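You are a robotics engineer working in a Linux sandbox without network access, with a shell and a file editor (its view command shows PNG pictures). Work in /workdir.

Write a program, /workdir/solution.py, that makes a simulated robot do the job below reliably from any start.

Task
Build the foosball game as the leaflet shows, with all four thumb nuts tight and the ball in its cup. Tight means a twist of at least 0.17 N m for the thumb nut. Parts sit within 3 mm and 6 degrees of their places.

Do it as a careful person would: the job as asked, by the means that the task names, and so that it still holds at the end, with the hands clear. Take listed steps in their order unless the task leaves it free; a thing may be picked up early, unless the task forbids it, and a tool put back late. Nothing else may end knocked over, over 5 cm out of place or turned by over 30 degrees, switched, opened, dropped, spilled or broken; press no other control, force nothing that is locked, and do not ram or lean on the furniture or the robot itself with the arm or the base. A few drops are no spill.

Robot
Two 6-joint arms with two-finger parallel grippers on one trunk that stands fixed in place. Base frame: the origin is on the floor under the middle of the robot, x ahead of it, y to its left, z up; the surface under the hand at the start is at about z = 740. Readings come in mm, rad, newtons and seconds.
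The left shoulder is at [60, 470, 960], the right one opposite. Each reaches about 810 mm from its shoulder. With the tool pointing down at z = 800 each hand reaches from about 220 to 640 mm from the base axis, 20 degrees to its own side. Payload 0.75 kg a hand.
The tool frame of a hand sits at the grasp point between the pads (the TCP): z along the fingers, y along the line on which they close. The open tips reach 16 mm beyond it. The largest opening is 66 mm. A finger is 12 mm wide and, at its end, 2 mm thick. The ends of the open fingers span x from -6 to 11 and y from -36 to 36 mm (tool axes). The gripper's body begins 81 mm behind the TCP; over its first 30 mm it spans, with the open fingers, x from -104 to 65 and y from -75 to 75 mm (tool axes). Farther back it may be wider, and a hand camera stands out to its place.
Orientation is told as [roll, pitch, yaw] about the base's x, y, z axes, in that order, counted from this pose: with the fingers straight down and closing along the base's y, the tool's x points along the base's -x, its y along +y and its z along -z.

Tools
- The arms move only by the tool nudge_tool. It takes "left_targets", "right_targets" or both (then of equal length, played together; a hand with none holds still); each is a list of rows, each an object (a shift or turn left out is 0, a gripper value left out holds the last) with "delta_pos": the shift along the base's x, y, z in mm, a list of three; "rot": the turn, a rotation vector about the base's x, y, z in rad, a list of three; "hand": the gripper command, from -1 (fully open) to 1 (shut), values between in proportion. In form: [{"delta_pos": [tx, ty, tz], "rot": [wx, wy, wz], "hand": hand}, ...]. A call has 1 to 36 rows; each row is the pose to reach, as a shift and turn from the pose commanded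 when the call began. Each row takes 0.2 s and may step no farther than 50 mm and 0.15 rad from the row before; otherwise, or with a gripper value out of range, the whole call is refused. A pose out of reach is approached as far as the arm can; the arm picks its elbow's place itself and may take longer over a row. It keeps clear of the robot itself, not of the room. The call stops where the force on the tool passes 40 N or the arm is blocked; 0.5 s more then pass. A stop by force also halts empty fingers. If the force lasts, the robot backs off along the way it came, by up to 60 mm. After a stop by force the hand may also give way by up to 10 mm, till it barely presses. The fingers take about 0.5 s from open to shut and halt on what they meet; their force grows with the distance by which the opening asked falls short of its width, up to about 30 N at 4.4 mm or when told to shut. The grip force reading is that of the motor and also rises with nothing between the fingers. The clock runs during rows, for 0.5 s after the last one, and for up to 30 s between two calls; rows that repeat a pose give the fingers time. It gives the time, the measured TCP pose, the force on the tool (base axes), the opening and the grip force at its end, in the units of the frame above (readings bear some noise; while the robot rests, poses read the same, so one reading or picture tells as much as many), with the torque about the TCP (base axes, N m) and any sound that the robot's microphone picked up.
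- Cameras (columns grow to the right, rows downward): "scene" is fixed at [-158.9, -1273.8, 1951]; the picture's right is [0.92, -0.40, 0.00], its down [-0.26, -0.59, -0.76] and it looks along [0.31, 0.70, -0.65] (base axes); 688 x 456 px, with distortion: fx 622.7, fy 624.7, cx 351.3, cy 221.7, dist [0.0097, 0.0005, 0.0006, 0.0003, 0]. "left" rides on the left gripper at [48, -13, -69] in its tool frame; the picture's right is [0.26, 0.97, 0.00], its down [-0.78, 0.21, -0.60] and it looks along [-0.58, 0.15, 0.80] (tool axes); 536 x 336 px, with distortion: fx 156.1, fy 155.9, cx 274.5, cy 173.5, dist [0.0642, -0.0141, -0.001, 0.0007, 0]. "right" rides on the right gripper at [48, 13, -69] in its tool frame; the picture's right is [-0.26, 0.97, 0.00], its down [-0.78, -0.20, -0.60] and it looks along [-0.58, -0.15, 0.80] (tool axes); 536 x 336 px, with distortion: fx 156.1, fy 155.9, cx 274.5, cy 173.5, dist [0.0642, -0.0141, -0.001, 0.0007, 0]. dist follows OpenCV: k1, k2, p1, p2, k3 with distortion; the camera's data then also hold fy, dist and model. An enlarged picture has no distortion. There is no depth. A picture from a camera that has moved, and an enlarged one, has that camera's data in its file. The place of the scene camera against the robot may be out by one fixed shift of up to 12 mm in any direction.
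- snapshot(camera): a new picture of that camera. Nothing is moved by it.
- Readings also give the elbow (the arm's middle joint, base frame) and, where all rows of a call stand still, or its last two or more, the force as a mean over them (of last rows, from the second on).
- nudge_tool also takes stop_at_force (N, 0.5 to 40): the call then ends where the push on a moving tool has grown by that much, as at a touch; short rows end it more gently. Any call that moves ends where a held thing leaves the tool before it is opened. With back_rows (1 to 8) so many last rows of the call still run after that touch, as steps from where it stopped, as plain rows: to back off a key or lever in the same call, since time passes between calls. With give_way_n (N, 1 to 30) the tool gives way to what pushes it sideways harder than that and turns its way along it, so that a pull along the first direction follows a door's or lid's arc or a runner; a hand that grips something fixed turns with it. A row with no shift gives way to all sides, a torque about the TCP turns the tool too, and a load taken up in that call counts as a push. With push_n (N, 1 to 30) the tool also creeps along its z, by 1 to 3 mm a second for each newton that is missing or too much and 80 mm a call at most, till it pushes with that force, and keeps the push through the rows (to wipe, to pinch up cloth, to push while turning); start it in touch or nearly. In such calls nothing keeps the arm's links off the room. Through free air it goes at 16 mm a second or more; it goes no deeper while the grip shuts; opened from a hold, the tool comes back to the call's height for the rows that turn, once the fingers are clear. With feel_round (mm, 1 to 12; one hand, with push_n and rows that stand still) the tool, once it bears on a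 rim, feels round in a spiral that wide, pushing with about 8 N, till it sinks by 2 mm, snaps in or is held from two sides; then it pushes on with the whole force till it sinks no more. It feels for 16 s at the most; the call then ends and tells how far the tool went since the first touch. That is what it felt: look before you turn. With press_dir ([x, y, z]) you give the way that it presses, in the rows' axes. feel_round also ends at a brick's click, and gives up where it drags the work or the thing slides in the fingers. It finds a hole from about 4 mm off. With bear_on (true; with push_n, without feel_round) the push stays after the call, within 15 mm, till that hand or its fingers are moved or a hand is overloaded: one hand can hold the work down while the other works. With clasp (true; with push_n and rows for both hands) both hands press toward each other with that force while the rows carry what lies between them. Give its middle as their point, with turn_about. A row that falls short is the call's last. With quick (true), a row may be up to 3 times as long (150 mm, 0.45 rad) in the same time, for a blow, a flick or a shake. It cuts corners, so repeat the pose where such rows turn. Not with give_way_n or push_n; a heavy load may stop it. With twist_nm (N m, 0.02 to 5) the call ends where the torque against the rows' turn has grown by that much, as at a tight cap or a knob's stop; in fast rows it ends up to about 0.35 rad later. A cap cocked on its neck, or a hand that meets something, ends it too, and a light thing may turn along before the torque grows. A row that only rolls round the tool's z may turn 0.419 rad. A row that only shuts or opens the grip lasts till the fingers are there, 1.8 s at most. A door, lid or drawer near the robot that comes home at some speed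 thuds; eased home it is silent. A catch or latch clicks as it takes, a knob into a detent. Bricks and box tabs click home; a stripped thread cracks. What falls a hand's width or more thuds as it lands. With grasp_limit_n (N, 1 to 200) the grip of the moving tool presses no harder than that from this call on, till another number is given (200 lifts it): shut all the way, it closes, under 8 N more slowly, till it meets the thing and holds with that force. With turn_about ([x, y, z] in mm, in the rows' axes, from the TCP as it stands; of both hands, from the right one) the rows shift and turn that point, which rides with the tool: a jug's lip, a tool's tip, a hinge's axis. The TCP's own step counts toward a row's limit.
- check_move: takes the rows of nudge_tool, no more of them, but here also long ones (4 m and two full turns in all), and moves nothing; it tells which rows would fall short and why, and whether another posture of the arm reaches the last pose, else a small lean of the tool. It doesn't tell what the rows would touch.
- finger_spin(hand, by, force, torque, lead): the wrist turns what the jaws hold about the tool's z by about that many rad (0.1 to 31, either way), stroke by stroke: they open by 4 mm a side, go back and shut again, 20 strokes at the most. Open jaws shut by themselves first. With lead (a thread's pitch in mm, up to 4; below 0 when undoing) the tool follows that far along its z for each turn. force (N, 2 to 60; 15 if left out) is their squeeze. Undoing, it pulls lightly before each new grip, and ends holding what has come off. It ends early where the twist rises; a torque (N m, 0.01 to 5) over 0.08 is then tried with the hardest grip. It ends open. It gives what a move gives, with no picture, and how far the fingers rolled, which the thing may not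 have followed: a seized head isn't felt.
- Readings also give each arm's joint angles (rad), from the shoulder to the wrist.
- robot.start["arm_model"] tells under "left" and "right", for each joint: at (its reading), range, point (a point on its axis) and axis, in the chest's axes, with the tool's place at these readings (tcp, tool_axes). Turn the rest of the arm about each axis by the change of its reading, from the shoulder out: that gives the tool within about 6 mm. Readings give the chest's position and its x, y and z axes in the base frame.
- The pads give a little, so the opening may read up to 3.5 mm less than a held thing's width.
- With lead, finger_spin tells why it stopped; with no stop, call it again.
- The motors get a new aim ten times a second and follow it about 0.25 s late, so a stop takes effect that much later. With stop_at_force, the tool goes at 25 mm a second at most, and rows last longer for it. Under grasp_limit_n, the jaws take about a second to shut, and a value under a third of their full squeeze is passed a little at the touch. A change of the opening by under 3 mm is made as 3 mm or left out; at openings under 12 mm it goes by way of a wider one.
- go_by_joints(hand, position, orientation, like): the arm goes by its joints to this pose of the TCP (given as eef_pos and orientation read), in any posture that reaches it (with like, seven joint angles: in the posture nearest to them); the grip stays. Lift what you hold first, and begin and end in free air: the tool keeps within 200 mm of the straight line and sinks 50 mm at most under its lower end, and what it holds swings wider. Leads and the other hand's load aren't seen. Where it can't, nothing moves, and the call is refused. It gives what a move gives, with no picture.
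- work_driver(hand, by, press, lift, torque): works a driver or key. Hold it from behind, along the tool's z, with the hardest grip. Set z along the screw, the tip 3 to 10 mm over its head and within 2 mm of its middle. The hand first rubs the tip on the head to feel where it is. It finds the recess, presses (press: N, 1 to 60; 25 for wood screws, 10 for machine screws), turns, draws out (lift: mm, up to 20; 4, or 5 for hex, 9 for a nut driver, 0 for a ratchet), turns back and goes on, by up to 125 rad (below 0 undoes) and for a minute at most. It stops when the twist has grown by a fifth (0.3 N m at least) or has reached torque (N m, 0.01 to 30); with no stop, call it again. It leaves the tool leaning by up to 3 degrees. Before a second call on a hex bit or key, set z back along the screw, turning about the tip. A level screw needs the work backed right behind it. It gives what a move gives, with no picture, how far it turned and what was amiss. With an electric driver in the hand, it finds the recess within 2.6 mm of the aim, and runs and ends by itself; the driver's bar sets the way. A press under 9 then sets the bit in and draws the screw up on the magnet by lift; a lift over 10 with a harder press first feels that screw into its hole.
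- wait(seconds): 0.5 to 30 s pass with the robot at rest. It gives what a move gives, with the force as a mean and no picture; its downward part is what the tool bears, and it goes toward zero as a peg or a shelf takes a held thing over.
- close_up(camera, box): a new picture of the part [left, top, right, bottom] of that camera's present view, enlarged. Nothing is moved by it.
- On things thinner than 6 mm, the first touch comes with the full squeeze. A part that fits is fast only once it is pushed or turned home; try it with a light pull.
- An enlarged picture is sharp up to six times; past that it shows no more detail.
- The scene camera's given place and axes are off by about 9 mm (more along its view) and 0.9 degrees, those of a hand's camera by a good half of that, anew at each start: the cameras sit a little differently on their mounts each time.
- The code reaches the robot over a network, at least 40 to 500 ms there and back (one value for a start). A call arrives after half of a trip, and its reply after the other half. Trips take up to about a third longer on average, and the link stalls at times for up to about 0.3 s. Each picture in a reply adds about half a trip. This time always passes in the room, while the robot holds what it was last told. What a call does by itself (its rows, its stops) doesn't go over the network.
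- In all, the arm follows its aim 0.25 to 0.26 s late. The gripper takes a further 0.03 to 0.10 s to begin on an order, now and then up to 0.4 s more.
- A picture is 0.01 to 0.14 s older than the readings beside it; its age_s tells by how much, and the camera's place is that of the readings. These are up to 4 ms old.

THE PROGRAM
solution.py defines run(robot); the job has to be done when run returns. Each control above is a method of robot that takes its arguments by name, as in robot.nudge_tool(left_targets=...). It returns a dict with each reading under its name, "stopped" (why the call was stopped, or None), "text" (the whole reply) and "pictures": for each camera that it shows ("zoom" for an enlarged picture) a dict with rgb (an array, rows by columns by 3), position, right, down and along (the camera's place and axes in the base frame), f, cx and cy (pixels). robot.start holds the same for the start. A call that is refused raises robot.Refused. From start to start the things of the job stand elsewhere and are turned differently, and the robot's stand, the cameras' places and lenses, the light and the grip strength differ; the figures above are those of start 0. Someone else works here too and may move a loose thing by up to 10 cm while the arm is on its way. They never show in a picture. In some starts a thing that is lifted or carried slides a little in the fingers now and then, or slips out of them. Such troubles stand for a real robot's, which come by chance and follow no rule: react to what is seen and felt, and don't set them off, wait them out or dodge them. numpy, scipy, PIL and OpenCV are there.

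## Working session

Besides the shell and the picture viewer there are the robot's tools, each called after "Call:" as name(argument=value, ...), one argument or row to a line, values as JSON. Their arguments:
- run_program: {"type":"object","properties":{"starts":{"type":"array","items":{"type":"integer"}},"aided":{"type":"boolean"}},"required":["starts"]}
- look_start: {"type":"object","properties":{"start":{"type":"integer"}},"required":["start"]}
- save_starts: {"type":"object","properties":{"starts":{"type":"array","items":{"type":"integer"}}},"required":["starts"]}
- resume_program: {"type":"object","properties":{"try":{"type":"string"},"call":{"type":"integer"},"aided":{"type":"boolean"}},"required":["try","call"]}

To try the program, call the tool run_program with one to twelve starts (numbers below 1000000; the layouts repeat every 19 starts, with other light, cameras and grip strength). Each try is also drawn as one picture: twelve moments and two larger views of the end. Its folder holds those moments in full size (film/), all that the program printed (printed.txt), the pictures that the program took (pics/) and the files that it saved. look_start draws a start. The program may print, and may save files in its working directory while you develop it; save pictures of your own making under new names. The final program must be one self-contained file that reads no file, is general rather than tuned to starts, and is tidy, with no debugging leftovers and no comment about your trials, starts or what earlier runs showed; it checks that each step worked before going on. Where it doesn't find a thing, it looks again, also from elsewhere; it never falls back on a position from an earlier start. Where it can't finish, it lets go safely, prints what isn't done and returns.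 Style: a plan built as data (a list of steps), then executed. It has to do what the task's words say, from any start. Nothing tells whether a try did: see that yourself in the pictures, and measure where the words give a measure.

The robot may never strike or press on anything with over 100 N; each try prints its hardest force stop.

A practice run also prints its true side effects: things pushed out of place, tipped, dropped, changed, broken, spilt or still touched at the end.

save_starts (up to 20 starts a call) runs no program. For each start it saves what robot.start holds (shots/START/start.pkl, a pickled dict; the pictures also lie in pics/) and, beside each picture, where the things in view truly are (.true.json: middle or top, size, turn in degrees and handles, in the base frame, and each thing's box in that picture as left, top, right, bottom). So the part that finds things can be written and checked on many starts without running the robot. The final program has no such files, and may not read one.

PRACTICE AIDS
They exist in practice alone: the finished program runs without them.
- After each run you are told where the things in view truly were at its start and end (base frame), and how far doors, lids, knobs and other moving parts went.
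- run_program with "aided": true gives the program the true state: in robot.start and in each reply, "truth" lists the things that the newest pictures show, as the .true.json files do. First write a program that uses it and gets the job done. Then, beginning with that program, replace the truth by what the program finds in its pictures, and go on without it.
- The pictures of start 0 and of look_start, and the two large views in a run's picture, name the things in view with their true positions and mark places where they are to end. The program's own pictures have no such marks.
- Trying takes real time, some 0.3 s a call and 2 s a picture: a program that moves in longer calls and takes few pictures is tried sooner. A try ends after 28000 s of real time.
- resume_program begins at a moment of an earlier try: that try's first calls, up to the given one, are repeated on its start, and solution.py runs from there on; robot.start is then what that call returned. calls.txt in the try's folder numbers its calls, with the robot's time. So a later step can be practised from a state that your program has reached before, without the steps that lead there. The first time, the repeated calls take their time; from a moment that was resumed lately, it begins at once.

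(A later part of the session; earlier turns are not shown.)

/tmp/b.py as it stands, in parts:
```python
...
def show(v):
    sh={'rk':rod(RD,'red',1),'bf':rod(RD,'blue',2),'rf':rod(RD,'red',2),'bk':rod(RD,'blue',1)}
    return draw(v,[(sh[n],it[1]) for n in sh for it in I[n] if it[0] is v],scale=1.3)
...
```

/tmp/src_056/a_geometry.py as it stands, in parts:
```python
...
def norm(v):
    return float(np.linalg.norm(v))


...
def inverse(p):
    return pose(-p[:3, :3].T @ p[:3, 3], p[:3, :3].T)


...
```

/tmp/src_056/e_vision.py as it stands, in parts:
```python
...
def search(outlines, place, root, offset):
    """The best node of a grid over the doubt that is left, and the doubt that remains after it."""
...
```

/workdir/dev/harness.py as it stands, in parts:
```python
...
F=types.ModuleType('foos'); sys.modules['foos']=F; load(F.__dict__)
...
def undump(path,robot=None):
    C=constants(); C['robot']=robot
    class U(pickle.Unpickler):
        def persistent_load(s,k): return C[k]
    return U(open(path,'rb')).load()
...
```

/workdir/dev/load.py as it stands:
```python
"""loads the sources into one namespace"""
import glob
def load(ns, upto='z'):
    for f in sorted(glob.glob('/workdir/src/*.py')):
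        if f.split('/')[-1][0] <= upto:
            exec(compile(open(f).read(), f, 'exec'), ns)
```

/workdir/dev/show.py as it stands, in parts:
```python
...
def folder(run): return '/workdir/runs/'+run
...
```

```bash
cd /workdir; cat src/m_scout.py
```

```text
# ---------------------------------------------------------------- getting about and looking

PARKING = np.array([250.0, 520.0, 1020.0])
OVERVIEWS = ((500, 0), (500, 200), (500, -200), (620, 0), (380, 0))
TILES = (((-20, 0), (-20, 180), (-20, 330), (-20, 480)),
         ((-170, 130), (130, 130), (130, 360), (-170, 360), (-20, 630)))
NOOKS = ([((s * 75, t * 105, 8), (70, 12)) for s in SIDES for t in SIDES] + [((s * 175, 0, 8), (18, 85)) for s in SIDES]
         + [((s * 65, 0, PITCH_LEVEL + 8), (60, 60)) for s in SIDES])


def patch_at(point, half_x, half_y):
    return np.asarray(point, float) + block((-half_x, -half_y, 0), (half_x, half_y, 0))


def border(views, table, inward):
    """An edge of the table: the innermost long straight edge beyond all the large things that stand on it."""
    along = np.cross(EZ, inward)
    feet = np.vstack([thing.corners() for thing in [table.cabinet] + table.fixtures + table.loose if thing.kind.large])
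    gaps, slopes = grid(np.arange(14, 290, 3.0), np.arange(-0.14, 0.141, 0.014)).T
    normals, marks = inward - np.outer(slopes, along), np.arange((feet @ along).min(), (feet @ along).max(), 20)
    offsets = (normals @ feet.T).min(1) - gaps
    depths = offsets[:, None] + np.outer(slopes, marks)
    points, steps, counts = depths[..., None] * inward + np.outer(marks, along) + EZ * TABLE, np.zeros((len(gaps), 3)), 6.0
    for view in views:
        before, after = (view.project(points + inward * side)[0] for side in (-6, 6))
        seen = view.shows(before) & view.shows(after)
        steps = steps + (np.tanh((view.sample(after) - view.sample(before)) / 0.3) * seen[..., None]).sum(1)
        counts = counts + seen.sum(1)
    scores, middles = np.linalg.norm(steps, axis=1) / counts, depths.mean(1)
    inner = middles[scores >= max(0.6 * scores.max(), min(0.25, scores.max()))].max()
    best = np.argmax(scores * (np.abs(middles - inner) < 14))
    record("edge", None, normal=normals[best], offset=offsets[best], gap=gaps[best], score=scores[best], top=scores.max())
    return np.r_[normals[best, :2], offsets[best]] if scores[best] > 0.2 else np.r_[inward[:2], (feet @ inward).min()]


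def mesh_of(view, place, side):
    """How much fine pattern a view shows on the wide face of a goal at x = 16 * side."""
    face = grid([15.0 * side], np.arange(-18, 18, 0.4), np.arange(12, 34, 0.4))
    shown = view.sample(view.project(apply(place, face))[0].reshape(90, -1, 2))[..., 2]
    return float(np.median(np.abs(cv2.GaussianBlur(shown, (0, 0), 1.0) - cv2.GaussianBlur(shown, (0, 0), 4.0))))


class Scout:
    """Moves the arms through free air, and keeps the list of what is on the table true by looking.

    Glare can spoil a thing's edges; `leniency` is how much weaker a match than usual is accepted.
    """

    def __init__(self, robot):
        self.arms = [Arm(robot, side) for side in ("left", "right")]
        self.table, self.parked = Table(flat_pose(*OVERVIEWS[0], TABLE)), set()
        self.leniency = 0.0

    def park(self, arm):
        if arm not in self.parked:
            arm.follow(route(arm, pose(PARKING * (1, arm.sign, 1), DOWN), self.table.relief()))
            self.parked.add(arm)

    def go(self, arm, goal, load=None, opening=None):
        """Brings a hand to a pose over all that stands about, once the other hand is out of the way."""
        self.park(self.arms[1 - self.arms.index(arm)])
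        self.parked.discard(arm)
        bulk = () if load is None else [apply(load.hold, load.thing.kind.bulk)]
        arm.follow(route(arm, goal, self.table.relief(load and load.thing), *bulk), opening)

    def face(self, points, distance, arms=None, directions=None, blockers=()):
        """Turns a camera on these points, from above unless directions are given; tells whose it is, or None."""
        target, relief, offers = points.mean(0), self.table.relief(), []
        for arm in arms or self.arms:
            outward = unit((target - arm.link.shoulder) * (1, 1, 0))
            slants = [outward * math.sin(angle * DEG) - EZ * math.cos(angle * DEG) for angle in range(0, 60, 11)]
            cost, tool = viewpoint(arm, points, distance, slants if directions is None else directions, relief, blockers)
            offers.append((cost + 0.17 * (arm in self.parked), arm, tool))
        _, arm, tool = min(offers, key=lambda offer: offer[0])
        if tool is None:
            return None
        self.go(arm, tool, opening=OPEN)
        return arm

    # The cabinet.

    def spot_cabinet(self):
        """Finds the cabinet without knowing where it is."""
        for x, y in [self.table.cabinet.pose[:2, 3], *OVERVIEWS]:
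            area = patch_at((x, y, TABLE + 30), 220, 220)
            arm = self.face(area, 400)
            if arm:
                view = arm.look(area)
                quality, place = find(built(tuple(self.table.seated)), [Colours(view)], [], within(area.mean(0), 400), (0,))
                record("spot", view, [(CABINET, place)] * (place is not None), quality=quality)
                if quality > 0.42:
                    return self.table.move_cabinet(levelled(place, TABLE))
        raise Trouble("the cabinet is not to be seen")

    def sight_cabinet(self, arm, views, shift=3.0):
        """The cabinet's pose as this hand sees it; it may have moved by about `shift`."""
        table = self.table
        doubt = arm.doubt(table.cabinet.pose[:3, 3]) + spread((0, 0, shift / 2.5), (shift, shift, 0))
        found = fit(views, CABINET, table.cabinet.pose, doubt, table.bodies(table.cabinet))
        record("cabinet", views, [(CABINET, found.pose)], share=found.share, count=found.count)
        if found.share < 0.4 - 0.6 * self.leniency or found.count < 30:
            raise Trouble("the cabinet is not where it was")
        table.move_cabinet(levelled(found.pose, TABLE))
        return found.pose

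    def anchored(self, views, cabinet):
        """The views that show the cabinet at this pose, moved so that they show it where the table has it."""
        for view in views:
            view.pose = self.table.cabinet.pose @ inverse(cabinet) @ view.pose
        return views

    def locate_cabinet(self):
        """Looks at the cabinet from above, and for it if it has been moved; gives the views."""
        for shift in (8.0, 15.0):
            arm = self.face(self.table.cabinet.corners(), 290)
            try:
                if arm:
                    views = [arm.look(self.table.cabinet.corners(15))]
                    return self.anchored(views, self.sight_cabinet(arm, views, shift))
            except Trouble:
                pass
            self.spot_cabinet()
        raise Trouble("the cabinet is not to be seen")

    def calibrate(self):
        for _ in range(3):
            self.spot_cabinet()
            calibration = Calibration(self.arms, self.table.cabinet.pose)
            for arm in sorted(self.arms, key=lambda a: a in self.parked):
                self.go(arm, calibration.stance(arm, *STANCES[0]))
                if not calibration.measure(arm):
                    break
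            else:
                return self.table.move_cabinet(calibration.cabinet)
        raise Trouble("the cameras could not be calibrated")

    # The loose things.

    def scan(self, tiles):
        """Views of the table on both sides of the cabinet, and wide ones from near it."""
        views, wide = [], []
        for arm in sorted(self.arms, key=lambda a: a in self.parked):
            for x, y in tiles:
                area = patch_at(self.table.cabinet.pose[:3, 3] + (x, arm.sign * y, 5), 260, 140)
                if self.face(area, 430, [arm]):
                    views.append(arm.look(area))
                    record("tile", views[-1])
                    if y < 200:
                        wide.append(arm.look())
        return views, wide

    def scan_nooks(self):
        """Views of the places in and round the cabinet that its walls hide from most sides."""
        cabinet, views = self.table.cabinet, []
        slants = [turn(EZ * heading * DEG) @ (lean, 0, -1) for lean in (0.25, 0.7) for heading in range(0, 360, 45)]
        for middle, (x, y) in sorted(NOOKS, key=lambda nook: apply(cabinet.pose, nook[0])[1]):
            area = apply(cabinet.pose, middle + grid((-x, 0, x), (-y, 0, y), [0]))
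            slants.sort(key=lambda slant: slant @ (area.mean(0) - cabinet.middle))
            arm = self.face(area, 260, directions=slants[:12], blockers=self.table.bodies())
            if arm:
                views.append(arm.look(patch_at(area.mean(0), 120, 120)))
                record("nook", views[-1])
        return views, []

    def survey(self, kinds):
        """Finds a loose thing of each of these kinds, and all that stands about.

        The large things come first: they tell where the table ends, and so where small ones can be.
        """
        table, views, wide, centre = self.table, [], [], self.table.cabinet.pose[:3, 3]
        table.loose = []
        for tiles in (*TILES, None):
            more, wider = self.scan(tiles) if tiles else self.scan_nooks()
            views, wide = views + more, wide + wider
            if not table.fixtures:
                quality, place = find(LEAFLET, [Colours(view) for view in wide], [table.cabinet.body], within(centre + EX * 300, 330))
                record("found", None, kind=LEAFLET.name, quality=quality, pose=place)
                table.fixtures = [Thing(LEAFLET, place)] if quality > 0.35 else []
            colours = [Colours(view, table.masks()) for view in views]
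            for c, thing in itertools.product(colours, table.assembly + table.loose):
                c.claim(*thing.body)
            for large in (True, False):
                if large and not table.seated:
                    table.borders = NO_BORDERS
                missing = Counter(kinds) - Counter(thing.kind for thing in table.loose)
                table.loose += find_all([kind for kind in missing.elements() if kind.large == large], colours, table.bodies(),
                                        lambda kind: table.odds(kind, centre, 700), 0 if tiles else len(more))
                self.find_boards(colours)
                if not table.seated:
                    table.borders = [border(wide, table, EX), border(views, table, EY), border(views, table, -EY)]
                    table.loose = [thing for thing in table.loose if table.bears(thing.middle)]
            if len(table.loose) == len(kinds):
                break

    def find_boards(self, colours):
        """Finds the rack under the rods and the tray under the other parts.

        Glare on the table can pass for a board, so the rails on their rests give further guesses for the tray.
        """
        table = self.table
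        rails = [levelled(place, TABLE) for thing in table.loose if thing.kind is RAIL for place in thing.pose @ RAIL.twins]
        for kind, hints in ((RACK, []), (TRAY, [rail @ pose(-EY * y) for rail in rails for y in RAIL_RESTS if rail[0, 0] > 0.7])):
            hints += [thing.pose for thing in table.fixtures if thing.kind is kind]
            table.fixtures = [thing for thing in table.fixtures if thing.kind is not kind]
            on_it = [t.middle for t in table.loose if (t.kind in RODS.values()) == (kind is RACK)]
            middle, known = np.median(on_it + [hint[:3, 3] for hint in hints] or [table.cabinet.middle], axis=0), table.bodies()
            nearest = sorted(colours, key=lambda c: norm(c.view.eye - middle) - 1e3 * in_sight([c], kind, pose(middle)))[:3]
            offers = [judge(kind, nearest, hint, spread((0.4, 0.4, 2), (8, 8, 2), hint), known) for hint in hints]
            quality, place = max(offers + [find(kind, colours, known, within(middle, 160))], key=lambda offer: offer[0])
            record("found", None, kind=kind.name, quality=quality, pose=place)
            table.fixtures += [Thing(kind, place)] if quality > 0.25 else []

    def refit(self, views, thing, doubt, weakest=0.0):
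        """Fits a thing anew; gives the share of its edges that show, or 0 if the views or the worst of them show too few."""
        kind, known = thing.kind, self.table.bodies(thing)
        first = fit(views, kind.shape, thing.pose, doubt + kind.sway(thing.pose), known)
        places = [first.pose @ guise for guise in kind.guises if first.share < 0.68]
        others = [fit(views, kind.shape, place, loose_doubt(kind, place, 12, 2.5, views[0].eye), known) for place in places]
        found = max([first] + others, key=lambda offer: offer.share + 0.09 * (offer is first))
        record(thing.kind.name, views, [(thing.kind.shape, found.pose)], share=found.share, count=found.count, weakest=found.weakest)
        if found.share < 0.44 - self.leniency or found.weakest < weakest - self.leniency or found.count < 12:
            return 0.0
        thing.pose = min(found.pose @ kind.twins, key=lambda twin: turns_from(twin, thing.pose))
        return found.share

    def recognise(self, views, thing, radius, sure):
        """Fits a loose thing anew and, unless that is `sure`, looks for it within a radius; tells whether it shows."""
        table, kind, known, eye = self.table, thing.kind, self.table.bodies(thing), views[0].eye
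        colours = [Colours(view, table.masks()) for view in views]
        for c, other in itertools.product(colours, table.assembly + table.loose):
            if other is not thing and other.kind.key == kind.key:
                c.claim(*other.body)
        quality, place = judge(kind, colours, thing.pose, loose_doubt(kind, thing.pose, 6, 5, eye), known)
        quality *= in_sight(colours, kind, place) > 0.7
        record("kept", views, [(kind.shape, place)], kind=kind, quality=quality)
        if quality < sure:
            anew = find(kind, colours, known, table.odds(kind, thing.middle, radius), ALL_LEVELS)
            quality, place = max((quality + 0.03, place), anew, key=lambda offer: offer[0])
            record("refound", views, [(kind.shape, place)], kind=kind, quality=quality)
        if quality < 0.57 - 0.6 * self.leniency:
            return False
        thing.pose = place
        if kind.guises:
            self.refit(views, thing, loose_doubt(kind, place, 1, 0.5, eye) + spread(0, EX * 12 * kind.shape.slender, place))
        thing.pose = shifted(thing.pose, (eye - thing.middle) * table.sunken(thing) / (eye[2] - thing.middle[2]))
        return True

    def inspect(self, thing):
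        """Takes two near looks at a loose thing and its neighbours, and looks for it if it has been moved."""
        table, kind = self.table, thing.kind
        for margin in (35, 150):
            area = thing.corners(margin) * (1, 1, 0) + EZ * thing.middle[2]
            arm = self.face(area, np.clip(110 + 0.7 * kind.shape.reach + 1.3 * margin, 170, 360), blockers=table.bodies(thing))
            if not arm:
                continue
            views = [arm.look(area)]
            self.go(arm, beside(arm, arm.tool, 45, table.relief()))
            views.append(arm.look(area))
            if self.recognise(views, thing, kind.shape.reach + margin, 0.8):
                for other in table.loose:
                    if other is not thing and all(view.shows(view.project(other.corners())[0], 0).all() for view in views):
                        self.recognise(views, other, other.kind.shape.reach + 10, 0.68)
                return self.orient_goal(thing) if kind is GOAL else None
        table.loose.remove(thing)
        table.phantoms.append(thing)
        raise Trouble(f"the {kind.name} is not where it was")

    def orient_goal(self, goal):
        """From above a goal looks the same both ways round: its wide faces tell which one has the net."""
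        meshes = {}
        for side in SIDES:
            face = apply(goal.pose, grid([16.0 * side], (-22, 22), (14, 46)))
            directions = [turn(EZ * aside * DEG) @ goal.pose[:3, :3] @ (-side * math.sin(angle * DEG), 0, -math.cos(angle * DEG))
                          for angle in (42, 32, 55) for aside in (0, -25, 25)]
            arm = self.face(face, 170, directions=directions, blockers=self.table.bodies(goal))
            if arm:
                view = arm.look(goal.corners(12))
                self.refit([view], goal, loose_doubt(GOAL, goal.pose, 2, 2.5, view.eye))
                meshes[side] = mesh_of(view, goal.pose, side)
                record("mesh", view, [goal.body], side=side, mesh=meshes[side])
        if meshes.get(-1, 0.01) > meshes.get(1, 0.01):
            goal.pose = goal.pose @ spins(2)[1]
```

```bash
cd /workdir; cat dev/nutstat.py; cat dev/harness.py; ls runs | tr '\n' ' '
```

```text
import re,sys,glob
rows=[]
for d in sorted(sum((glob.glob('/workdir/runs/%s_start*'%p) for p in sys.argv[1].split(',')),[])):
    L=open(d+'/log.txt').read().split('\n'); cur=None; nut=False
    for l in L:
        if ' sounded ' in l: nut=True; snd=float(l.split('=')[1]); cur=[]
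        if not nut: continue
        f=lambda k:[float(x) for x in re.search(k+r'=\[(.*?)\]',l).group(1).split()]
        if ' dip ' in l: tried=f('tried'); aim=f('aim')
        if ' peck ' in l: ph=float(re.search(r'height=(\S+)',l).group(1)); po=f('offset')
        if 'thumb nut share' in l: sh=float(re.search(r'share=(\S+)',l).group(1)); tl=re.search(r't(\d+)\)',l).group(1)
        if ' seen ' in l: cur.append('(%.1f,%.1f)>(%.1f,%.1f)h%.1f s%.2f t%s'%(*tried[:2],*f('offset')[:2],float(re.search(r'height=(\S+)',l).group(1)),sh,tl))
        if ' seated ' in l or ' trouble ' in l:
            m=re.search(r'\[\[(.*?)\]',l)
            print(d.split('/')[-1].replace('_start','/'),'z%.1f'%snd,' | '.join(cur),'=>',(m.group(1) if m and sh>0.44 else 'FAIL')); nut=False
"""dev runner: loads src as a module, logs record() calls, saves checkpoints, resumes from them"""
import sys,types,pickle,os,time,glob,io,traceback
sys.path.insert(0,'/workdir/dev')
from load import load
F=types.ModuleType('foos'); sys.modules['foos']=F; load(F.__dict__)
import numpy as np, cv2
np.set_printoptions(linewidth=250,suppress=True,precision=2)
def constants():
    C={}
    for k in F.PARTS+[F.FRAME,F.LEAFLET,F.TRAY,F.RACK,F.PIN]: C['K'+k.name]=k; C['S'+k.name]=k.shape
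    for s in F.PLAN: C['P'+s.title]=s
    C['finger']=F.FINGER; C['shadow']=F.FINGER_SHADOW
    return C
class Stop(BaseException): pass
class Robot:
    def __init__(s,robot,n=0): s.r=robot; s.n=n; s.start=robot.start; s.Refused=robot.Refused; s.t=0; s.truth=None; s.last=None
    def __getattr__(s,name):
        def call(**k):
            s.n+=1; r=getattr(s.r,name)(**k); s.t=r.get('time_s',s.t)
            if r.get('truth'): s.truth=r['truth']
            if name=='nudge_tool':
                s.last=r
                L=[l for l in r['text'].split('\n') if not l.startswith(('left_','right_','chest','time_s','truth','left joints','right joints','stops so far','stopped in'))]
                if r['stopped'] or r.get('sound'): log('reply',stopped=r['stopped'],sound=r.get('sound'))
                if L: log('text',said=' | '.join(L)[:260])
            return r
        return call
R=None; N=[0]; LOG=None; HOOK=None
def dump(obj,path):
    ids={id(v):k for k,v in constants().items()}
    class P(pickle.Pickler):
        def persistent_id(s,o): return 'robot' if isinstance(o,Robot) else ids.get(id(o))
    P(open(path,'wb')).dump(obj)
def undump(path,robot=None):
    C=constants(); C['robot']=robot
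    class U(pickle.Unpickler):
        def persistent_load(s,k): return C[k]
    return U(open(path,'rb')).load()
def fmt(v):
    if isinstance(v,np.ndarray) and v.shape==(4,4): return '(%.1f,%.1f,%.1f|%.0f t%.0f)'%(*v[:3,3],np.degrees(np.arctan2(v[1,0],v[0,0])),np.degrees(np.arccos(min(1,abs(v[2,2])))))
    if isinstance(v,np.ndarray) and v.shape==(6,): return str(v/([F.DEG]*3+[1]*3))
    if isinstance(v,(float,np.floating)): return '%.3f'%v if abs(v)<0.1 else '%.2f'%v
    if isinstance(v,(complex,np.complexfloating)): return '(%.0f,%.0f)'%(v.real,v.imag)
    if isinstance(v,F.Kind): return v.name
    return str(v)
def log(tag,**info):
    LOG.write('c%d t%.0f %s %s\n'%(R.n,R.t,tag,' '.join('%s=%s'%(k,fmt(v)) for k,v in info.items()))); LOG.flush()
AIDED=[False]
def judge(b,final=False):
    """true offsets of the seated parts"""
    if not AIDED[0]: return
    T=R.snapshot(camera='scene').get('truth'); T=T['things'] if isinstance(T,dict) else T
    cab=[t for t in T if 'cabinet' in t['name']]
    if not cab: return
    c=F.flat_pose(*cab[0]['centre'][:2],740,cab[0]['yaw']*F.DEG)@F.pose((0,13.4,0)); out=[]
    for step in b.table.seated:
        want=F.apply(step.seat,step.kind.shape.middle); name={'rail':'side rail','ball':'yellow ball'}.get(step.kind.name,step.kind.name)
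        ts=[(F.apply(F.inverse(c),t['centre'])-want,t) for t in T if t['name']==name]
        if not ts: continue
        d,t=min(ts,key=lambda x:np.linalg.norm(x[0]))
        if np.abs(d).max()>2.2 or t.get('tilt',0)>2: out.append('%s %s t%s'%(step.title,np.rint(d).astype(int).tolist(),t.get('tilt')))
    log('TRUTH',off='; '.join(out))
    if final: print('off:','; '.join(out))
def record(tag,views,bodies=(),**info):
    if tag=='tow': return
    if tag=='checkpoint':
        b=info['builder']; judge(b); dump(b,'ck%d.pkl'%R.n); log('CHECKPOINT',done=len(b.done),cpu=int(time.process_time()))
        if HOOK: HOOK(tag,b)
        return
    if views is not None:
        views=views if isinstance(views,list) else [views]
        for v in views:
            if not hasattr(v,'file'):
                v.file='v%d.jpg'%N[0]; cv2.imwrite('rec/'+v.file,v.rgb[...,::-1],[1,96]); N[0]+=1
        rid=len(os.listdir('rec/i'))
        dump(dict(tag=tag,info=info,bodies=list(bodies),views=[dict(file=v.file,f=v.f,centre=v.centre,pose=v.pose,fingers=v.fingers,tint=v.tint) for v in views]),'rec/i/%d.pkl'%rid)
        info=dict(info,**({'at':bodies[0][1]} if len(bodies) and bodies[0][1] is not None else {})); tag='#%d %s'%(rid,tag)
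    log(tag,**info)
    if HOOK: HOOK(tag,info)
F.record=record
def main(robot,resume=None,hook=None,body=None):
    """resume=(run folder, call)"""
    global R,LOG,HOOK
    os.makedirs('rec/i',exist_ok=True); LOG=open('log.txt','w'); HOOK=hook; R=Robot(robot,resume[1] if resume else 0)
    AIDED[0]='truth' in robot.start; b=None
    try:
        if resume:
            b=undump('/workdir/runs/%s/ck%d.pkl'%resume,R); b.prepare=lambda: b.__dict__.pop('prepare')
            b.table.__dict__.setdefault('phantoms',[])
        else: b=F.Builder(R)
        if body: body(b)
        else:
            b.build(); print('left:',[s.title for s in b.waiting])
    except Stop: print('stopped')
    except Exception: print(traceback.format_exc()[-900:])
    if b is not None: judge(b,True); print('done',len(b.done))
    print('calls',R.n,'t',int(R.t),'cpu',int(time.process_time()))
002_start1 003_start1 005_start7 006_start1 007_start0 007_start5 008_start0 008_start1 008_start2 008_start3 008_start4 008_start5 009_start7 010_start0 010_start12 010_start6 010_start7 010_start9 011_start0 011_start7 012_start7 013_start7 014_start7 015_start7 016_start7 017_start7 018_start7 019_start7 020_start7 021_start7 022_start7 023_start7 024_start0 025_start0 026_start0 026_start1 026_start10 026_start12 026_start3 026_start4 026_start6 026_start9 027_start1 027_start3 028_start3 029_start3 030_start3 031_start3 032_start3 033_start3 034_start3 035_start3 036_start0 036_start1 036_start2 036_start4 036_start5 036_start7 037_start0 038_start0 038_start12 038_start2 038_start6 038_start8 038_start9 039_start2 040_start2 041_start1 041_start10 041_start12 041_start2 041_start4 041_start8 042_start1 042_start11 042_start13 042_start27 042_start29 042_start3 042_start5 042_start7 043_start13 044_start13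 045_start13 046_start13 047_start13 048_start14 048_start15 048_start16 048_start17 048_start18 048_start19 048_start21 048_start23 048_start25 048_start28 049_start34 049_start35 049_start36 049_start37 049_start38 049_start39 049_start40 049_start41 049_start43 049_start45 049_start46 049_start49 051_start35 052_start0 053_start40 054_start0 055_start0 056_start45 056_start50 056_start51 056_start52 056_start53 056_start54 056_start55 056_start56 056_start57 056_start58 056_start61 056_start63 m12.pkl m2.pkl 
```

```bash
cd /workdir; python3 dev/show.py 056_start55 273,274,276,278 && echo ok
```

```text
ok
```

View /tmp/m.png

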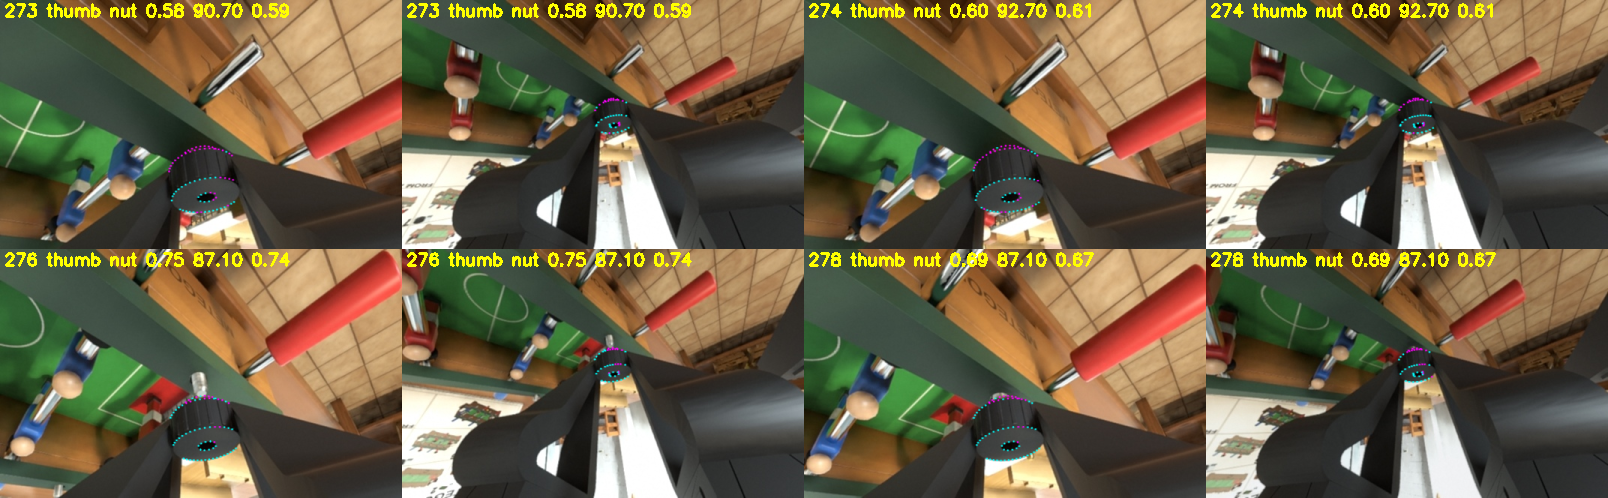

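```bash
cd /workdir; python3 dev/nutstat.py 048,049,056 > /tmp/ns.txt; wc -l /tmp/ns.txt; grep -c FAIL /tmp/ns.txt; python3 - <<'E'
import re
rows=[]
for l in open('/tmp/ns.txt'):
    head,res=l.rsplit('=>',1)
    pe=re.findall(r'>\((\S+?),(\S+?)\)h(\S+) s(\S+) t(\d+)',head)
    if not pe: continue
    z=float(re.search(r' z(\S+)',head).group(1))
    x,y,h,s,t=map(float,pe[-1])
    rows.append((h,(x*x+y*y)**.5,s,z,len(pe),head.split()[0],res.strip(),[float(p[2]) for p in pe[:-1]][-6:]))
for r in sorted(rows,reverse=True)[:34]: print('h%.1f off%.1f s%.2f z%.1f n%d'%r[:5],*r[5:])
import numpy as np
h=np.array([r[0] for r in rows]); print(np.histogram(h,np.arange(-6,1,0.4)))
print([r for r in rows if 'FAIL' in r[6]])
E
```

```text
130 /tmp/ns.txt
7
h3.5 off0.9 s0.79 z0.4 n1 049/37 FAIL []
h-0.2 off2.8 s0.75 z1.0 n20 048/15 FAIL [-0.4, -0.7, -0.5, -0.3, -0.3, -0.3]
h-0.3 off1.7 s0.80 z1.0 n28 056/52 FAIL [-0.3, -0.5, -0.3, -0.4, -0.1, -0.5]
h-0.5 off2.4 s0.81 z0.9 n20 048/28 FAIL [-0.7, -0.7, -0.8, -0.9, -1.1, -1.3]
h-0.6 off1.3 s0.73 z1.6 n28 056/56 FAIL [-0.8, -0.8, -0.8, -0.9, -0.9, -0.8]
h-1.6 off0.3 s0.88 z0.1 n1 049/36 -0.5, 0.8, 0.1 []
h-1.8 off1.5 s0.57 z0.1 n1 048/21 FAIL []
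h-1.9 off1.2 s0.77 z0.9 n4 049/49 0.0, -0.4, 0.2 [-1.3, -1.3, 1.7]
h-1.9 off1.1 s0.69 z2.4 n1 056/55 FAIL []
h-1.9 off0.3 s0.88 z0.5 n1 056/56 -0.2, 0.3, 0.0 []
h-1.9 off0.2 s0.81 z1.2 n3 056/52 -0.4, 0.4, 0.0 [-0.6, -0.2]
h-2.0 off1.4 s0.70 z-0.2 n3 048/14 -0.5, -0.3, 0.2 [1.1, 2.8]
h-2.0 off0.6 s0.87 z0.7 n5 056/61 0.1, 0.4, 0.0 [-0.3, 0.1, -0.3, 0.2]
h-2.1 off0.3 s0.82 z1.0 n1 048/15 0.1, -0.1, 0.0 []
h-2.2 off0.2 s0.72 z-0.1 n6 056/54 0.5, 0.4, 0.0 [0.8, 0.8, 0.2, 0.7, -0.7]
h-2.3 off1.6 s0.64 z-0.5 n6 056/63 0.1, -0.2, 0.0 [0.1, 2.6, 1.4, 0.9, -0.4]
h-2.4 off0.6 s0.87 z-0.2 n3 056/55 -0.1, -0.7, 0.1 [0.1, 0.0]
h-2.4 off0.6 s0.84 z0.2 n1 048/21 -0.4, -0.0, 0.0 []
h-2.5 off2.2 s0.76 z1.8 n2 049/43 -0.6, 0.2, 0.0 [-0.9]
h-2.5 off0.1 s0.89 z0.1 n1 048/18 -0.0, 0.1, 0.0 []
h-2.6 off0.5 s0.82 z0.0 n1 056/50 0.1, 0.1, 0.0 []
h-2.6 off0.4 s0.90 z-0.1 n1 049/38 0.2, 0.5, 0.0 []
h-2.6 off0.1 s0.88 z0.2 n1 056/58 0.4, 0.0, 0.0 []
h-2.7 off0.9 s0.73 z0.7 n1 049/38 -0.6, -0.3, 0.0 []
h-2.7 off0.8 s0.85 z0.5 n1 048/25 -0.3, -0.1, 0.0 []
h-2.7 off0.5 s0.69 z1.2 n1 049/40 -0.1, -0.2, 0.0 []
h-2.7 off0.5 s0.67 z1.3 n1 056/50 0.0, 0.3, 0.6 []
h-2.7 off0.3 s0.82 z0.3 n1 048/28 0.1, 0.1, 0.1 []
h-2.8 off0.8 s0.86 z0.2 n1 048/23 0.2, -0.2, 0.0 []
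h-2.8 off0.6 s0.87 z0.1 n1 048/16 0.5, 0.2, 0.0 []
h-2.8 off0.6 s0.76 z0.4 n3 049/37 -0.2, 0.0, 0.0 [-0.8, 0.3]
h-2.8 off0.6 s0.88 z-0.3 n1 048/23 0.5, 0.6, 0.0 []
h-2.8 off0.5 s0.80 z-0.5 n3 056/63 -0.1, 0.4, 0.0 [-0.8, 0.1]
h-2.8 off0.5 s0.61 z-0.3 n3 048/15 -0.2, -0.2, 0.0 [-0.5, 0.5]
(array([ 0,  0,  0,  0,  8, 21, 40, 33, 12,  5,  6,  0,  0,  2,  2,  0,  0]), array([-6.00000000e+00, -5.60000000e+00, -5.20000000e+00, -4.80000000e+00,
       -4.40000000e+00, -4.00000000e+00, -3.60000000e+00, -3.20000000e+00,
       -2.80000000e+00, -2.40000000e+00, -2.00000000e+00, -1.60000000e+00,
       -1.20000000e+00, -8.00000000e-01, -4.00000000e-01,  5.32907052e-15,
        4.00000000e-01,  8.00000000e-01]))
[(-0.2, 2.785677655436824, 0.75, 1.0, 20, '048/15', 'FAIL', [-0.4, -0.7, -0.5, -0.3, -0.3, -0.3]), (-1.8, 1.4866068747318506, 0.57, 0.1, 1, '048/21', 'FAIL', []), (-0.5, 2.4041630560342613, 0.81, 0.9, 20, '048/28', 'FAIL', [-0.7, -0.7, -0.8, -0.9, -1.1, -1.3]), (3.5, 0.9433981132056605, 0.79, 0.4, 1, '049/37', 'FAIL', []), (-0.3, 1.746424919657298, 0.8, 1.0, 28, '056/52', 'FAIL', [-0.3, -0.5, -0.3, -0.4, -0.1, -0.5]), (-1.9, 1.140175425099138, 0.69, 2.4, 1, '056/55', 'FAIL', []), (-0.6, 1.3, 0.73, 1.6, 28, '056/56', 'FAIL', [-0.8, -0.8, -0.8, -0.9, -0.9, -0.8])]
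```

```bash
cd /workdir; grep -E '^056/(52|56)' /tmp/ns.txt | grep FAIL | sed 's/ s0\.[0-9]* t[0-9]*//g'; python3 - <<'E'
import sys; sys.argv=['x']; exec(open('/workdir/dev/show.py').read().split("if __name__")[0])
import numpy as np
for i in (268,269,271,273,274,276,278):
    r=undump(folder('056_start55')+'/rec/i/%d.pkl'%i)
    v=r['views'][0]; p=F.inverse(v['pose'])@r['bodies'][0][1]
    print(i,p[:3,3].round(2),p[:3,2].round(3),np.linalg.norm(p[:3,3]).round(2))
E
```

```text
056/52 z1.0 (0.4,0.3)>(-1.4,0.5)h-0.5 | (-0.6,-0.3)>(-1.2,-1.0)h-0.2 | (0.7,-0.4)>(-0.6,-0.4)h-0.3 | (-0.4,0.3)>(-2.0,0.6)h-0.3 | (0.5,-0.6)>(-0.1,-0.6)h-0.2 | (-0.0,0.7)>(-0.9,0.6)h-0.3 | (1.1,-0.2)>(-0.8,0.3)h-0.4 | (1.1,0.3)>(-0.2,0.0)h-0.4 | (0.7,-0.1)>(1.4,-0.2)h-0.2 | (0.2,1.8)>(-0.9,1.9)h-0.4 | (1.4,1.4)>(0.5,1.2)h-0.4 | (0.3,-2.1)>(0.1,-2.2)h-0.4 | (1.8,0.0)>(0.3,0.0)h-0.3 | (1.1,-0.6)>(-0.4,-0.4)h-0.3 | (0.6,0.8)>(0.1,-0.1)h-0.3 | (1.3,-0.8)>(0.2,-0.3)h-0.3 | (0.5,1.4)>(-1.1,1.7)h-0.4 | (1.8,-0.1)>(0.8,-0.3)h-0.4 | (2.8,-0.3)>(1.9,0.0)h-0.4 | (0.4,1.6)>(-1.2,2.0)h-0.6 | (-1.5,-0.5)>(-2.8,-0.7)h-0.4 | (0.3,-2.2)>(-0.9,-2.3)h-0.3 | (0.8,3.2)>(-0.5,3.0)h-0.5 | (0.7,0.9)>(-0.4,0.4)h-0.3 | (1.6,1.4)>(0.1,0.9)h-0.4 | (-0.1,-5.0)>(0.0,-5.0)h-0.1 | (2.8,0.2)>(0.1,0.5)h-0.5 | (0.2,-1.9)>(-0.4,-1.7)h-0.3 => FAIL
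056/56 z1.6 (-0.3,0.2)>(-0.3,0.9)h-0.9 | (-0.1,0.2)>(0.6,0.5)h-0.8 | (0.0,0.0)>(0.6,0.7)h-0.8 | (-0.2,-0.4)>(0.4,0.4)h-0.8 | (-0.4,-0.7)>(0.8,-0.8)h-1.0 | (-0.3,-0.8)>(-0.0,0.5)h-0.8 | (-1.0,0.0)>(-0.2,0.8)h-0.9 | (-0.9,-0.3)>(-0.9,0.1)h-0.6 | (1.3,-0.2)>(2.4,0.6)h-0.8 | (-0.2,-0.5)>(0.6,-0.0)h-0.8 | (-0.9,-1.4)>(0.2,-0.7)h-0.8 | (-1.8,-0.2)>(-0.4,1.1)h-0.6 | (-1.4,-0.6)>(-1.1,0.5)h-0.5 | (-0.6,-1.7)>(0.8,-1.4)h-0.8 | (0.7,1.5)>(1.3,1.9)h-0.8 | (1.5,-0.0)>(2.4,0.9)h-0.6 | (-0.2,2.0)>(0.9,2.5)h-0.9 | (-1.1,-0.6)>(-0.4,0.2)h-0.8 | (-0.0,-2.1)>(0.7,-1.9)h-0.7 | (-2.0,0.8)>(-1.0,0.7)h-0.7 | (1.7,-0.9)>(2.5,-0.0)h-0.8 | (-0.9,-1.0)>(-0.9,0.2)h-0.8 | (-2.7,0.9)>(-1.6,1.2)h-0.8 | (-1.4,-1.2)>(-0.7,-0.1)h-0.8 | (-0.8,2.3)>(-0.3,2.7)h-0.9 | (1.4,0.4)>(2.6,0.7)h-0.9 | (-2.2,-0.3)>(-1.7,0.7)h-0.8 | (0.3,-2.1)>(0.5,-1.2)h-0.6 => FAIL
268 [  0.41 -16.35  90.06] [ 0.14  0.89 -0.45] 91.54
269 [  0.29 -16.41  89.25] [ 0.14  0.89 -0.44] 90.74
271 [  0.15 -16.39  89.22] [ 0.14  0.89 -0.44] 90.71
273 [  0.64 -16.36  87.73] [ 0.14  0.89 -0.44] 89.24
274 [  1.08 -16.4   86.62] [ 0.12  0.9  -0.43] 88.17
276 [  0.35 -16.37  89.21] [ 0.14  0.89 -0.43] 90.7
278 [  0.37 -16.39  89.28] [ 0.14  0.89 -0.44] 90.77
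```

```bash
cd /workdir; cat src/e_vision.py
```

```text
# ---------------------------------------------------------------- pictures

def features(rgb):
    """Red against green, blue against green, and brightness, all as logarithms."""
    r, g, b = np.moveaxis(np.log(np.asarray(rgb, np.float32) + 10), -1, 0)
    return np.stack([r - g, b - g, (r + g + b) / 5], -1)


LOOKS, SHADED = (features(light * np.array(list(COLOURS.values()))) for light in (1.0, 0.5))


class View:
    """One picture, without distortion, and the pose of its camera (x right, y down, z along)."""

    def __init__(self, picture):
        rgb = np.asarray(picture["rgb"])
        self.f, self.centre = float(picture["f"]), np.array([picture["cx"], picture["cy"]], float)
        self.size = np.array(rgb.shape[1::-1])
        if np.any(picture.get("dist", 0)):
            given = np.array([[self.f, 0, self.centre[0]], [0, picture.get("fy", self.f), self.centre[1]], [0, 0, 1]])
            wanted = np.array([[self.f, 0, self.centre[0]], [0, self.f, self.centre[1]], [0, 0, 1]])
            maps = cv2.initUndistortRectifyMap(given, np.asarray(picture["dist"], float), None, wanted,
                                               tuple(self.size), cv2.CV_32FC1)
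            rgb = cv2.remap(rgb, *maps, cv2.INTER_LINEAR, borderMode=cv2.BORDER_REPLICATE)
        self.rgb = rgb
        self.image = features(cv2.GaussianBlur(rgb.astype(np.float32), (0, 0), 0.7))
        axes = np.array([picture["right"], picture["down"], picture["along"]], float).T
        self.pose = pose(picture["position"], Rotation.from_matrix(axes).as_matrix())
        self.fingers, self.tint = [], np.zeros(3)

    @property
    def eye(self):
        return self.pose[:3, 3]

    def project(self, points):
        x, y, depth = np.moveaxis((points - self.eye) @ self.pose[:3, :3], -1, 0)
        scale = self.f / np.maximum(depth, 1.0)
        return np.stack([x * scale + self.centre[0], y * scale + self.centre[1]], -1), depth

    def rays(self, pixels):
        flat = (np.asarray(pixels, float) - self.centre) / self.f
        return unit(np.concatenate([flat, np.ones(flat.shape[:-1] + (1,))], -1) @ self.pose[:3, :3].T)

    def on_level(self, pixels, height):
        rays = self.rays(pixels)
        return self.eye + rays * ((height - self.eye[2]) / np.minimum(rays[..., 2:], -0.02))

    def shows(self, pixels, margin=2):
        return ((pixels > margin) & (pixels < self.size - 1 - margin)).all(-1)

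    def may_show(self, points, reach):
        """Whether anything within some reach of these points is in the picture."""
        pixels, depth = self.project(points)
        return self.shows(pixels, -1.5 * reach * self.f / np.maximum(depth, 1.0)[..., None])

    def sample(self, pixels):
        pixels = np.asarray(pixels, np.float32)
        return cv2.remap(self.image, pixels[..., 0], pixels[..., 1], cv2.INTER_LINEAR, borderMode=cv2.BORDER_REPLICATE)

    def blockers(self):
        return [(shape, self.pose @ place) for shape, place in self.fingers]


class Outline:
    """The edge points of a shape that a view should show, and how each should look."""

    def __init__(self, view, shape, place, others=(), most=500):
        self.view = view
        rows = shape.edges
        eye = apply(inverse(place), view.eye)
        point, tangent, first, second = rows[:, 0:3], rows[:, 3:6].copy(), rows[:, 6:9], rows[:, 9:12]
        radius, kind, number = rows[:, 12:13], rows[:, 13], rows[:, 14].astype(int)
        sight = eye - point
        facing_first, facing_second = (sight * first).sum(1) > 0, (sight * second).sum(1) > 0
        across = unit(np.cross(tangent, sight))

        middle = unit(first + second)
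        outward = across * np.sign((across * middle).sum(1, keepdims=True))
        outward = np.where((facing_first & facing_second)[:, None], middle, outward)
        inset = (first + second) / (1 + (first * second).sum(1, keepdims=True) + 1e-6)
        seen = np.where((kind == CORNER)[:, None], point + radius * (outward - inset), point)

        curved = (kind == SIDE) | (kind == RING)
        toward = unit(sight - (kind == SIDE)[:, None] * tangent * (sight * tangent).sum(1, keepdims=True))
        u = unit(np.cross(toward, [0.36, 0.48, 0.8]))
        outward = np.where((kind == RING)[:, None], first[:, :1] * u + first[:, 1:2] * np.cross(toward, u),
                           np.cross(first, toward))
        sine = np.clip(radius / np.maximum((sight * toward).sum(1, keepdims=True), 1e-6), 0, 1)
        seen = np.where(curved[:, None], point + radius * (outward * np.sqrt(1 - sine ** 2) + toward * sine), seen)
        tangent[kind == RING] = np.cross(toward, outward)[kind == RING]
        sharp = np.where(curved[:, None], seen, point)

        pixel, depth = view.project(apply(place, seen))
        step = view.project(apply(place, seen + tangent * SAMPLE_STEP))[0] - pixel
        length = np.linalg.norm(step, axis=1)
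        keep = (curved | facing_first | facing_second) & (depth > 20) & view.shows(pixel) & (length > 0.08)
        spacing = max(3.0, length[keep].sum() / (2.5 * most))
        keep &= number % np.ceil(spacing / np.maximum(length, 0.08)).astype(int) == 0
        seen, sharp, pixel, depth, kind = seen[keep], apply(place, sharp[keep]), pixel[keep], depth[keep], kind[keep]
        normal = unit(step[keep]) @ np.array([[0.0, 1.0], [-1.0, 0.0]])
        width = radius[keep, 0] * view.f / depth

        count = len(seen)
        base = view.project(sharp)[0]
        aside = normal * np.where(curved[keep], 1.5 + 0.12 * width, 1.5)[:, None]
        rays = view.rays(np.vstack([base, base - aside, base + aside]))
        bodies = [(shape, place)] + list(others) + view.blockers()
        distance, material, facing, owner = (v.reshape((3, count) + v.shape[1:]) for v in cast(bodies, view.eye, rays))
        own = np.linalg.norm(sharp - view.eye, axis=1)
        slack = np.where(curved[keep], 0.8 + 0.6 * radius[keep, 0], 0.6)
        hidden = ((owner[1:] != 0) & (distance[1:] < own - 4)).any(0)
        change = LOOKS[material[2]] - LOOKS[material[1]]
        contrast = np.linalg.norm(change, axis=1)
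        crease = ((facing[1] * facing[2]).sum(1) < 0.8) & (width < 4)
        stepped = np.abs(np.minimum(distance[1], 1e4) - np.minimum(distance[2], 1e4)) > 12
        keep = (distance[0] > own - slack) & ~hidden & ((contrast > 0.3) | crease | stepped | (kind == LINE))

        self.points, self.normal, self.width = seen[keep], normal[keep], width[keep]
        self.leeway = np.hypot(1.2, 0.25 * view.f / depth[keep])
        bore = (material[1:, keep] == MATERIAL["bore"]).any(0)
        self.line, self.plain = kind[keep] == LINE, ((contrast[keep] <= 0.3) | bore) & (kind[keep] != LINE)
        change = np.where(self.line[:, None], LOOKS[MATERIAL["white"]] - LOOKS[MATERIAL["pitch"]], change[keep])
        contrast = np.maximum(np.linalg.norm(change, axis=1), 1e-6)
        self.direction = change / contrast[:, None]
        self.expected = np.select([self.plain, self.line], [0.12, np.clip(self.width / 5, 0.1, 0.5)], 0.45 * contrast)
        mirroring = (kind == SIDE) & (material[1:] == MATERIAL["steel"]).any(0)
        self.weight = np.select([bore, mirroring[keep], self.plain], [1.0, 0.12, 0.3], 1.0)

    def __len__(self):
        return len(self.points)

    def profiles(self, place, radius):
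        """How much the picture looks like each edge, at whole pixels along its normal."""
        pixel = self.view.project(apply(place, self.points))[0]
        gap = np.where(self.line, np.maximum(1.8, self.width), 1.2)[:, None, None]
        centres = pixel[:, None] + np.arange(-radius, radius + 1)[:, None] * self.normal[:, None]
        along = (self.normal @ np.array([[0.0, -1.2], [1.2, 0.0]]))[:, None]
        before, here, after = (
            (self.view.sample(centres + side * gap * self.normal[:, None] + along)
             + self.view.sample(centres + side * gap * self.normal[:, None] - along)) / 2 for side in (-1, 0, 1))
        change = np.where(self.line[:, None, None], here - (before + after) / 2, after - before)
        response = np.einsum("nsk,nk->ns", change, self.direction)
        response[self.plain] = np.linalg.norm(change[self.plain], axis=2) - 0.02
        return np.maximum(response / self.expected[:, None], 0) * self.view.shows(centres, 1)

    def slopes(self, place):
        """How far each point moves along its normal, in pixels, for each part of a twist."""
        view = self.view
        world = apply(place, self.points)
        pixel, depth = view.project(world)
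        back = -(self.normal * (pixel - view.centre)).sum(1, keepdims=True)
        gradient = np.hstack([self.normal * view.f, back]) @ view.pose[:3, :3].T / depth[:, None]
        return np.hstack([np.cross(world - place[:3, 3], gradient), gradient])

    def matches(self, place, radius):
        """The offset of the best edge near each point, and its strength from 0 to 1."""
        profile = self.profiles(place, radius + 1)
        inner = profile[:, 1:-1]
        peak = (inner >= profile[:, :-2]) & (inner > profile[:, 2:])
        nearness = np.exp(-0.5 * (np.arange(-radius, radius + 1) / (0.8 * radius)) ** 2)
        best = (np.tanh(inner) * peak * nearness).argmax(1)
        rows = np.arange(len(best))
        low, top, high = (profile[rows, best + k] for k in range(3))
        fine = np.clip((high - low) / np.maximum(2 * (2 * top - low - high), 1e-6), -0.5, 0.5)
        return best - radius + fine, np.clip(1.6 * top - 0.3, 0, 1) * peak[rows, best]


class Fit:
    """A fitted pose; `share` of its `count` expected edge points were found, and `weakest` in the worst view."""

    def __init__(self, place, share=0.0, count=0.0, weakest=0.0, information=None):
        self.pose, self.share, self.count, self.weakest = place, share, count, weakest
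        self.information = np.zeros((6, 6)) if information is None else information


def search(outlines, place, root, offset):
    """The best node of a grid over the doubt that is left, and the doubt that remains after it."""
    slopes = np.vstack([o.slopes(place) for o in outlines]) @ root
    values, vectors = np.linalg.eigh(slopes.T @ slopes / len(slopes))
    sizes = np.sqrt(np.maximum(values, 1e-9))
    step = 1.5
    while np.prod(2 * np.floor(2.2 * sizes / step + 0.3) + 1) > 4000:
        step *= 1.15
    halves = np.floor(2.2 * sizes / step + 0.3)
    nodes = np.stack(np.meshgrid(*[np.arange(-h, h + 1) * step / s for h, s in zip(halves, sizes)]), -1).reshape(-1, 6)
    nodes = nodes[(nodes ** 2).sum(1) < 9] @ vectors.T
    radius = int(min(3 * norm(sizes) + step + 2, 110))
    profiles = np.vstack([np.minimum(o.profiles(place, radius), 1) * o.weight[:, None] for o in outlines])
    profiles = maximum_filter1d(profiles, 2 * int(step * 0.6) + 1, axis=1)
    profiles = cv2.blur(profiles.astype(np.float32), (2 * int(step * 0.5) + 1, 1))
    index = np.clip(np.rint(nodes @ slopes.T).astype(int) + radius, 0, 2 * radius)
    score = profiles[np.arange(len(slopes)), index].mean(1) - 0.006 * ((nodes + offset) ** 2).sum(1)
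    return root @ nodes[score.argmax()], root @ vectors * np.minimum(1, 0.7 * step / sizes), norm(np.minimum(sizes, step))


def slid(outlines, place, doubt):
    """The best-looking pose along a slender thing's length, on which most of its edges are silent."""
    size = math.sqrt(place[:3, 0] @ doubt[3:, 3:] @ place[:3, 0])

    def score(x):
        there = place @ pose(EX * x)
        return sum(np.minimum(o.profiles(there, 1).max(1), 1) @ o.weight for o in outlines) - 0.4 * (x / size) ** 2

    return place @ pose(EX * max(np.linspace(-3.5, 3.5, 2 * int(7 * min(size, 5)) + 3) * size, key=score))


def fit(views, shape, start, doubt, others=(), most=450):
    """Fits a shape to the edges in the views, from a start pose whose twist has the covariance `doubt`."""
    doubt = doubt + spread(0.01, 0.01)
    prior, first_root = np.linalg.inv(doubt), np.linalg.cholesky(doubt)
    place, root = start, first_root
    views = [view for view in views if view.may_show(start[:3, 3], shape.reach)]

    def look(points):
        found = (Outline(view, shape, place, others, points) for view in views)
        return [o for o in found if len(o) >= 4]

    for _ in range(4):
        outlines = look(min(most, 220))
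        if not outlines:
            return Fit(start)
        twist, root, left = search(outlines, place, root, np.linalg.solve(first_root, difference(place, start)))
        place = moved(place, twist)
        if left < 4.5:
            break
    for stage, (radius, scale) in enumerate(((5, 2.0), (4, 1.2), (3, 0.8), (3, 0.6))):
        if stage % 2 == 0:
            outlines = look(most)
            if not outlines:
                return Fit(start)
        if stage == 1 and shape.slender:
            place = slid(outlines, place, doubt)
        offset, strength = np.hstack([o.matches(place, radius) for o in outlines])
        slopes = np.vstack([o.slopes(place) for o in outlines])
        trust = np.hstack([o.weight for o in outlines])
        gain = min(1.0, 40 / max((trust * strength).sum(), 1)) / 0.5 ** 2
        twist, away = np.zeros(6), difference(place, start)
        for _ in range(4):
            weight = gain * trust * strength / (1 + ((offset - slopes @ twist) / scale) ** 2)
            information = slopes.T @ (slopes * weight[:, None])
            twist = np.linalg.solve(information + prior, slopes.T @ (weight * offset) - prior @ away)
        place = moved(place, twist)
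    found = strength * np.exp(-0.5 * ((offset - slopes @ twist) / np.hstack([o.leeway for o in outlines])) ** 2)
    parts = zip(np.split(found, np.cumsum([len(o) for o in outlines])), outlines)
    weakest = min((part @ o.weight + 3) / (o.weight.sum() + 3) for part, o in parts)
    return Fit(place, float(found @ trust / trust.sum()), float(trust.sum()), float(weakest), information)
```

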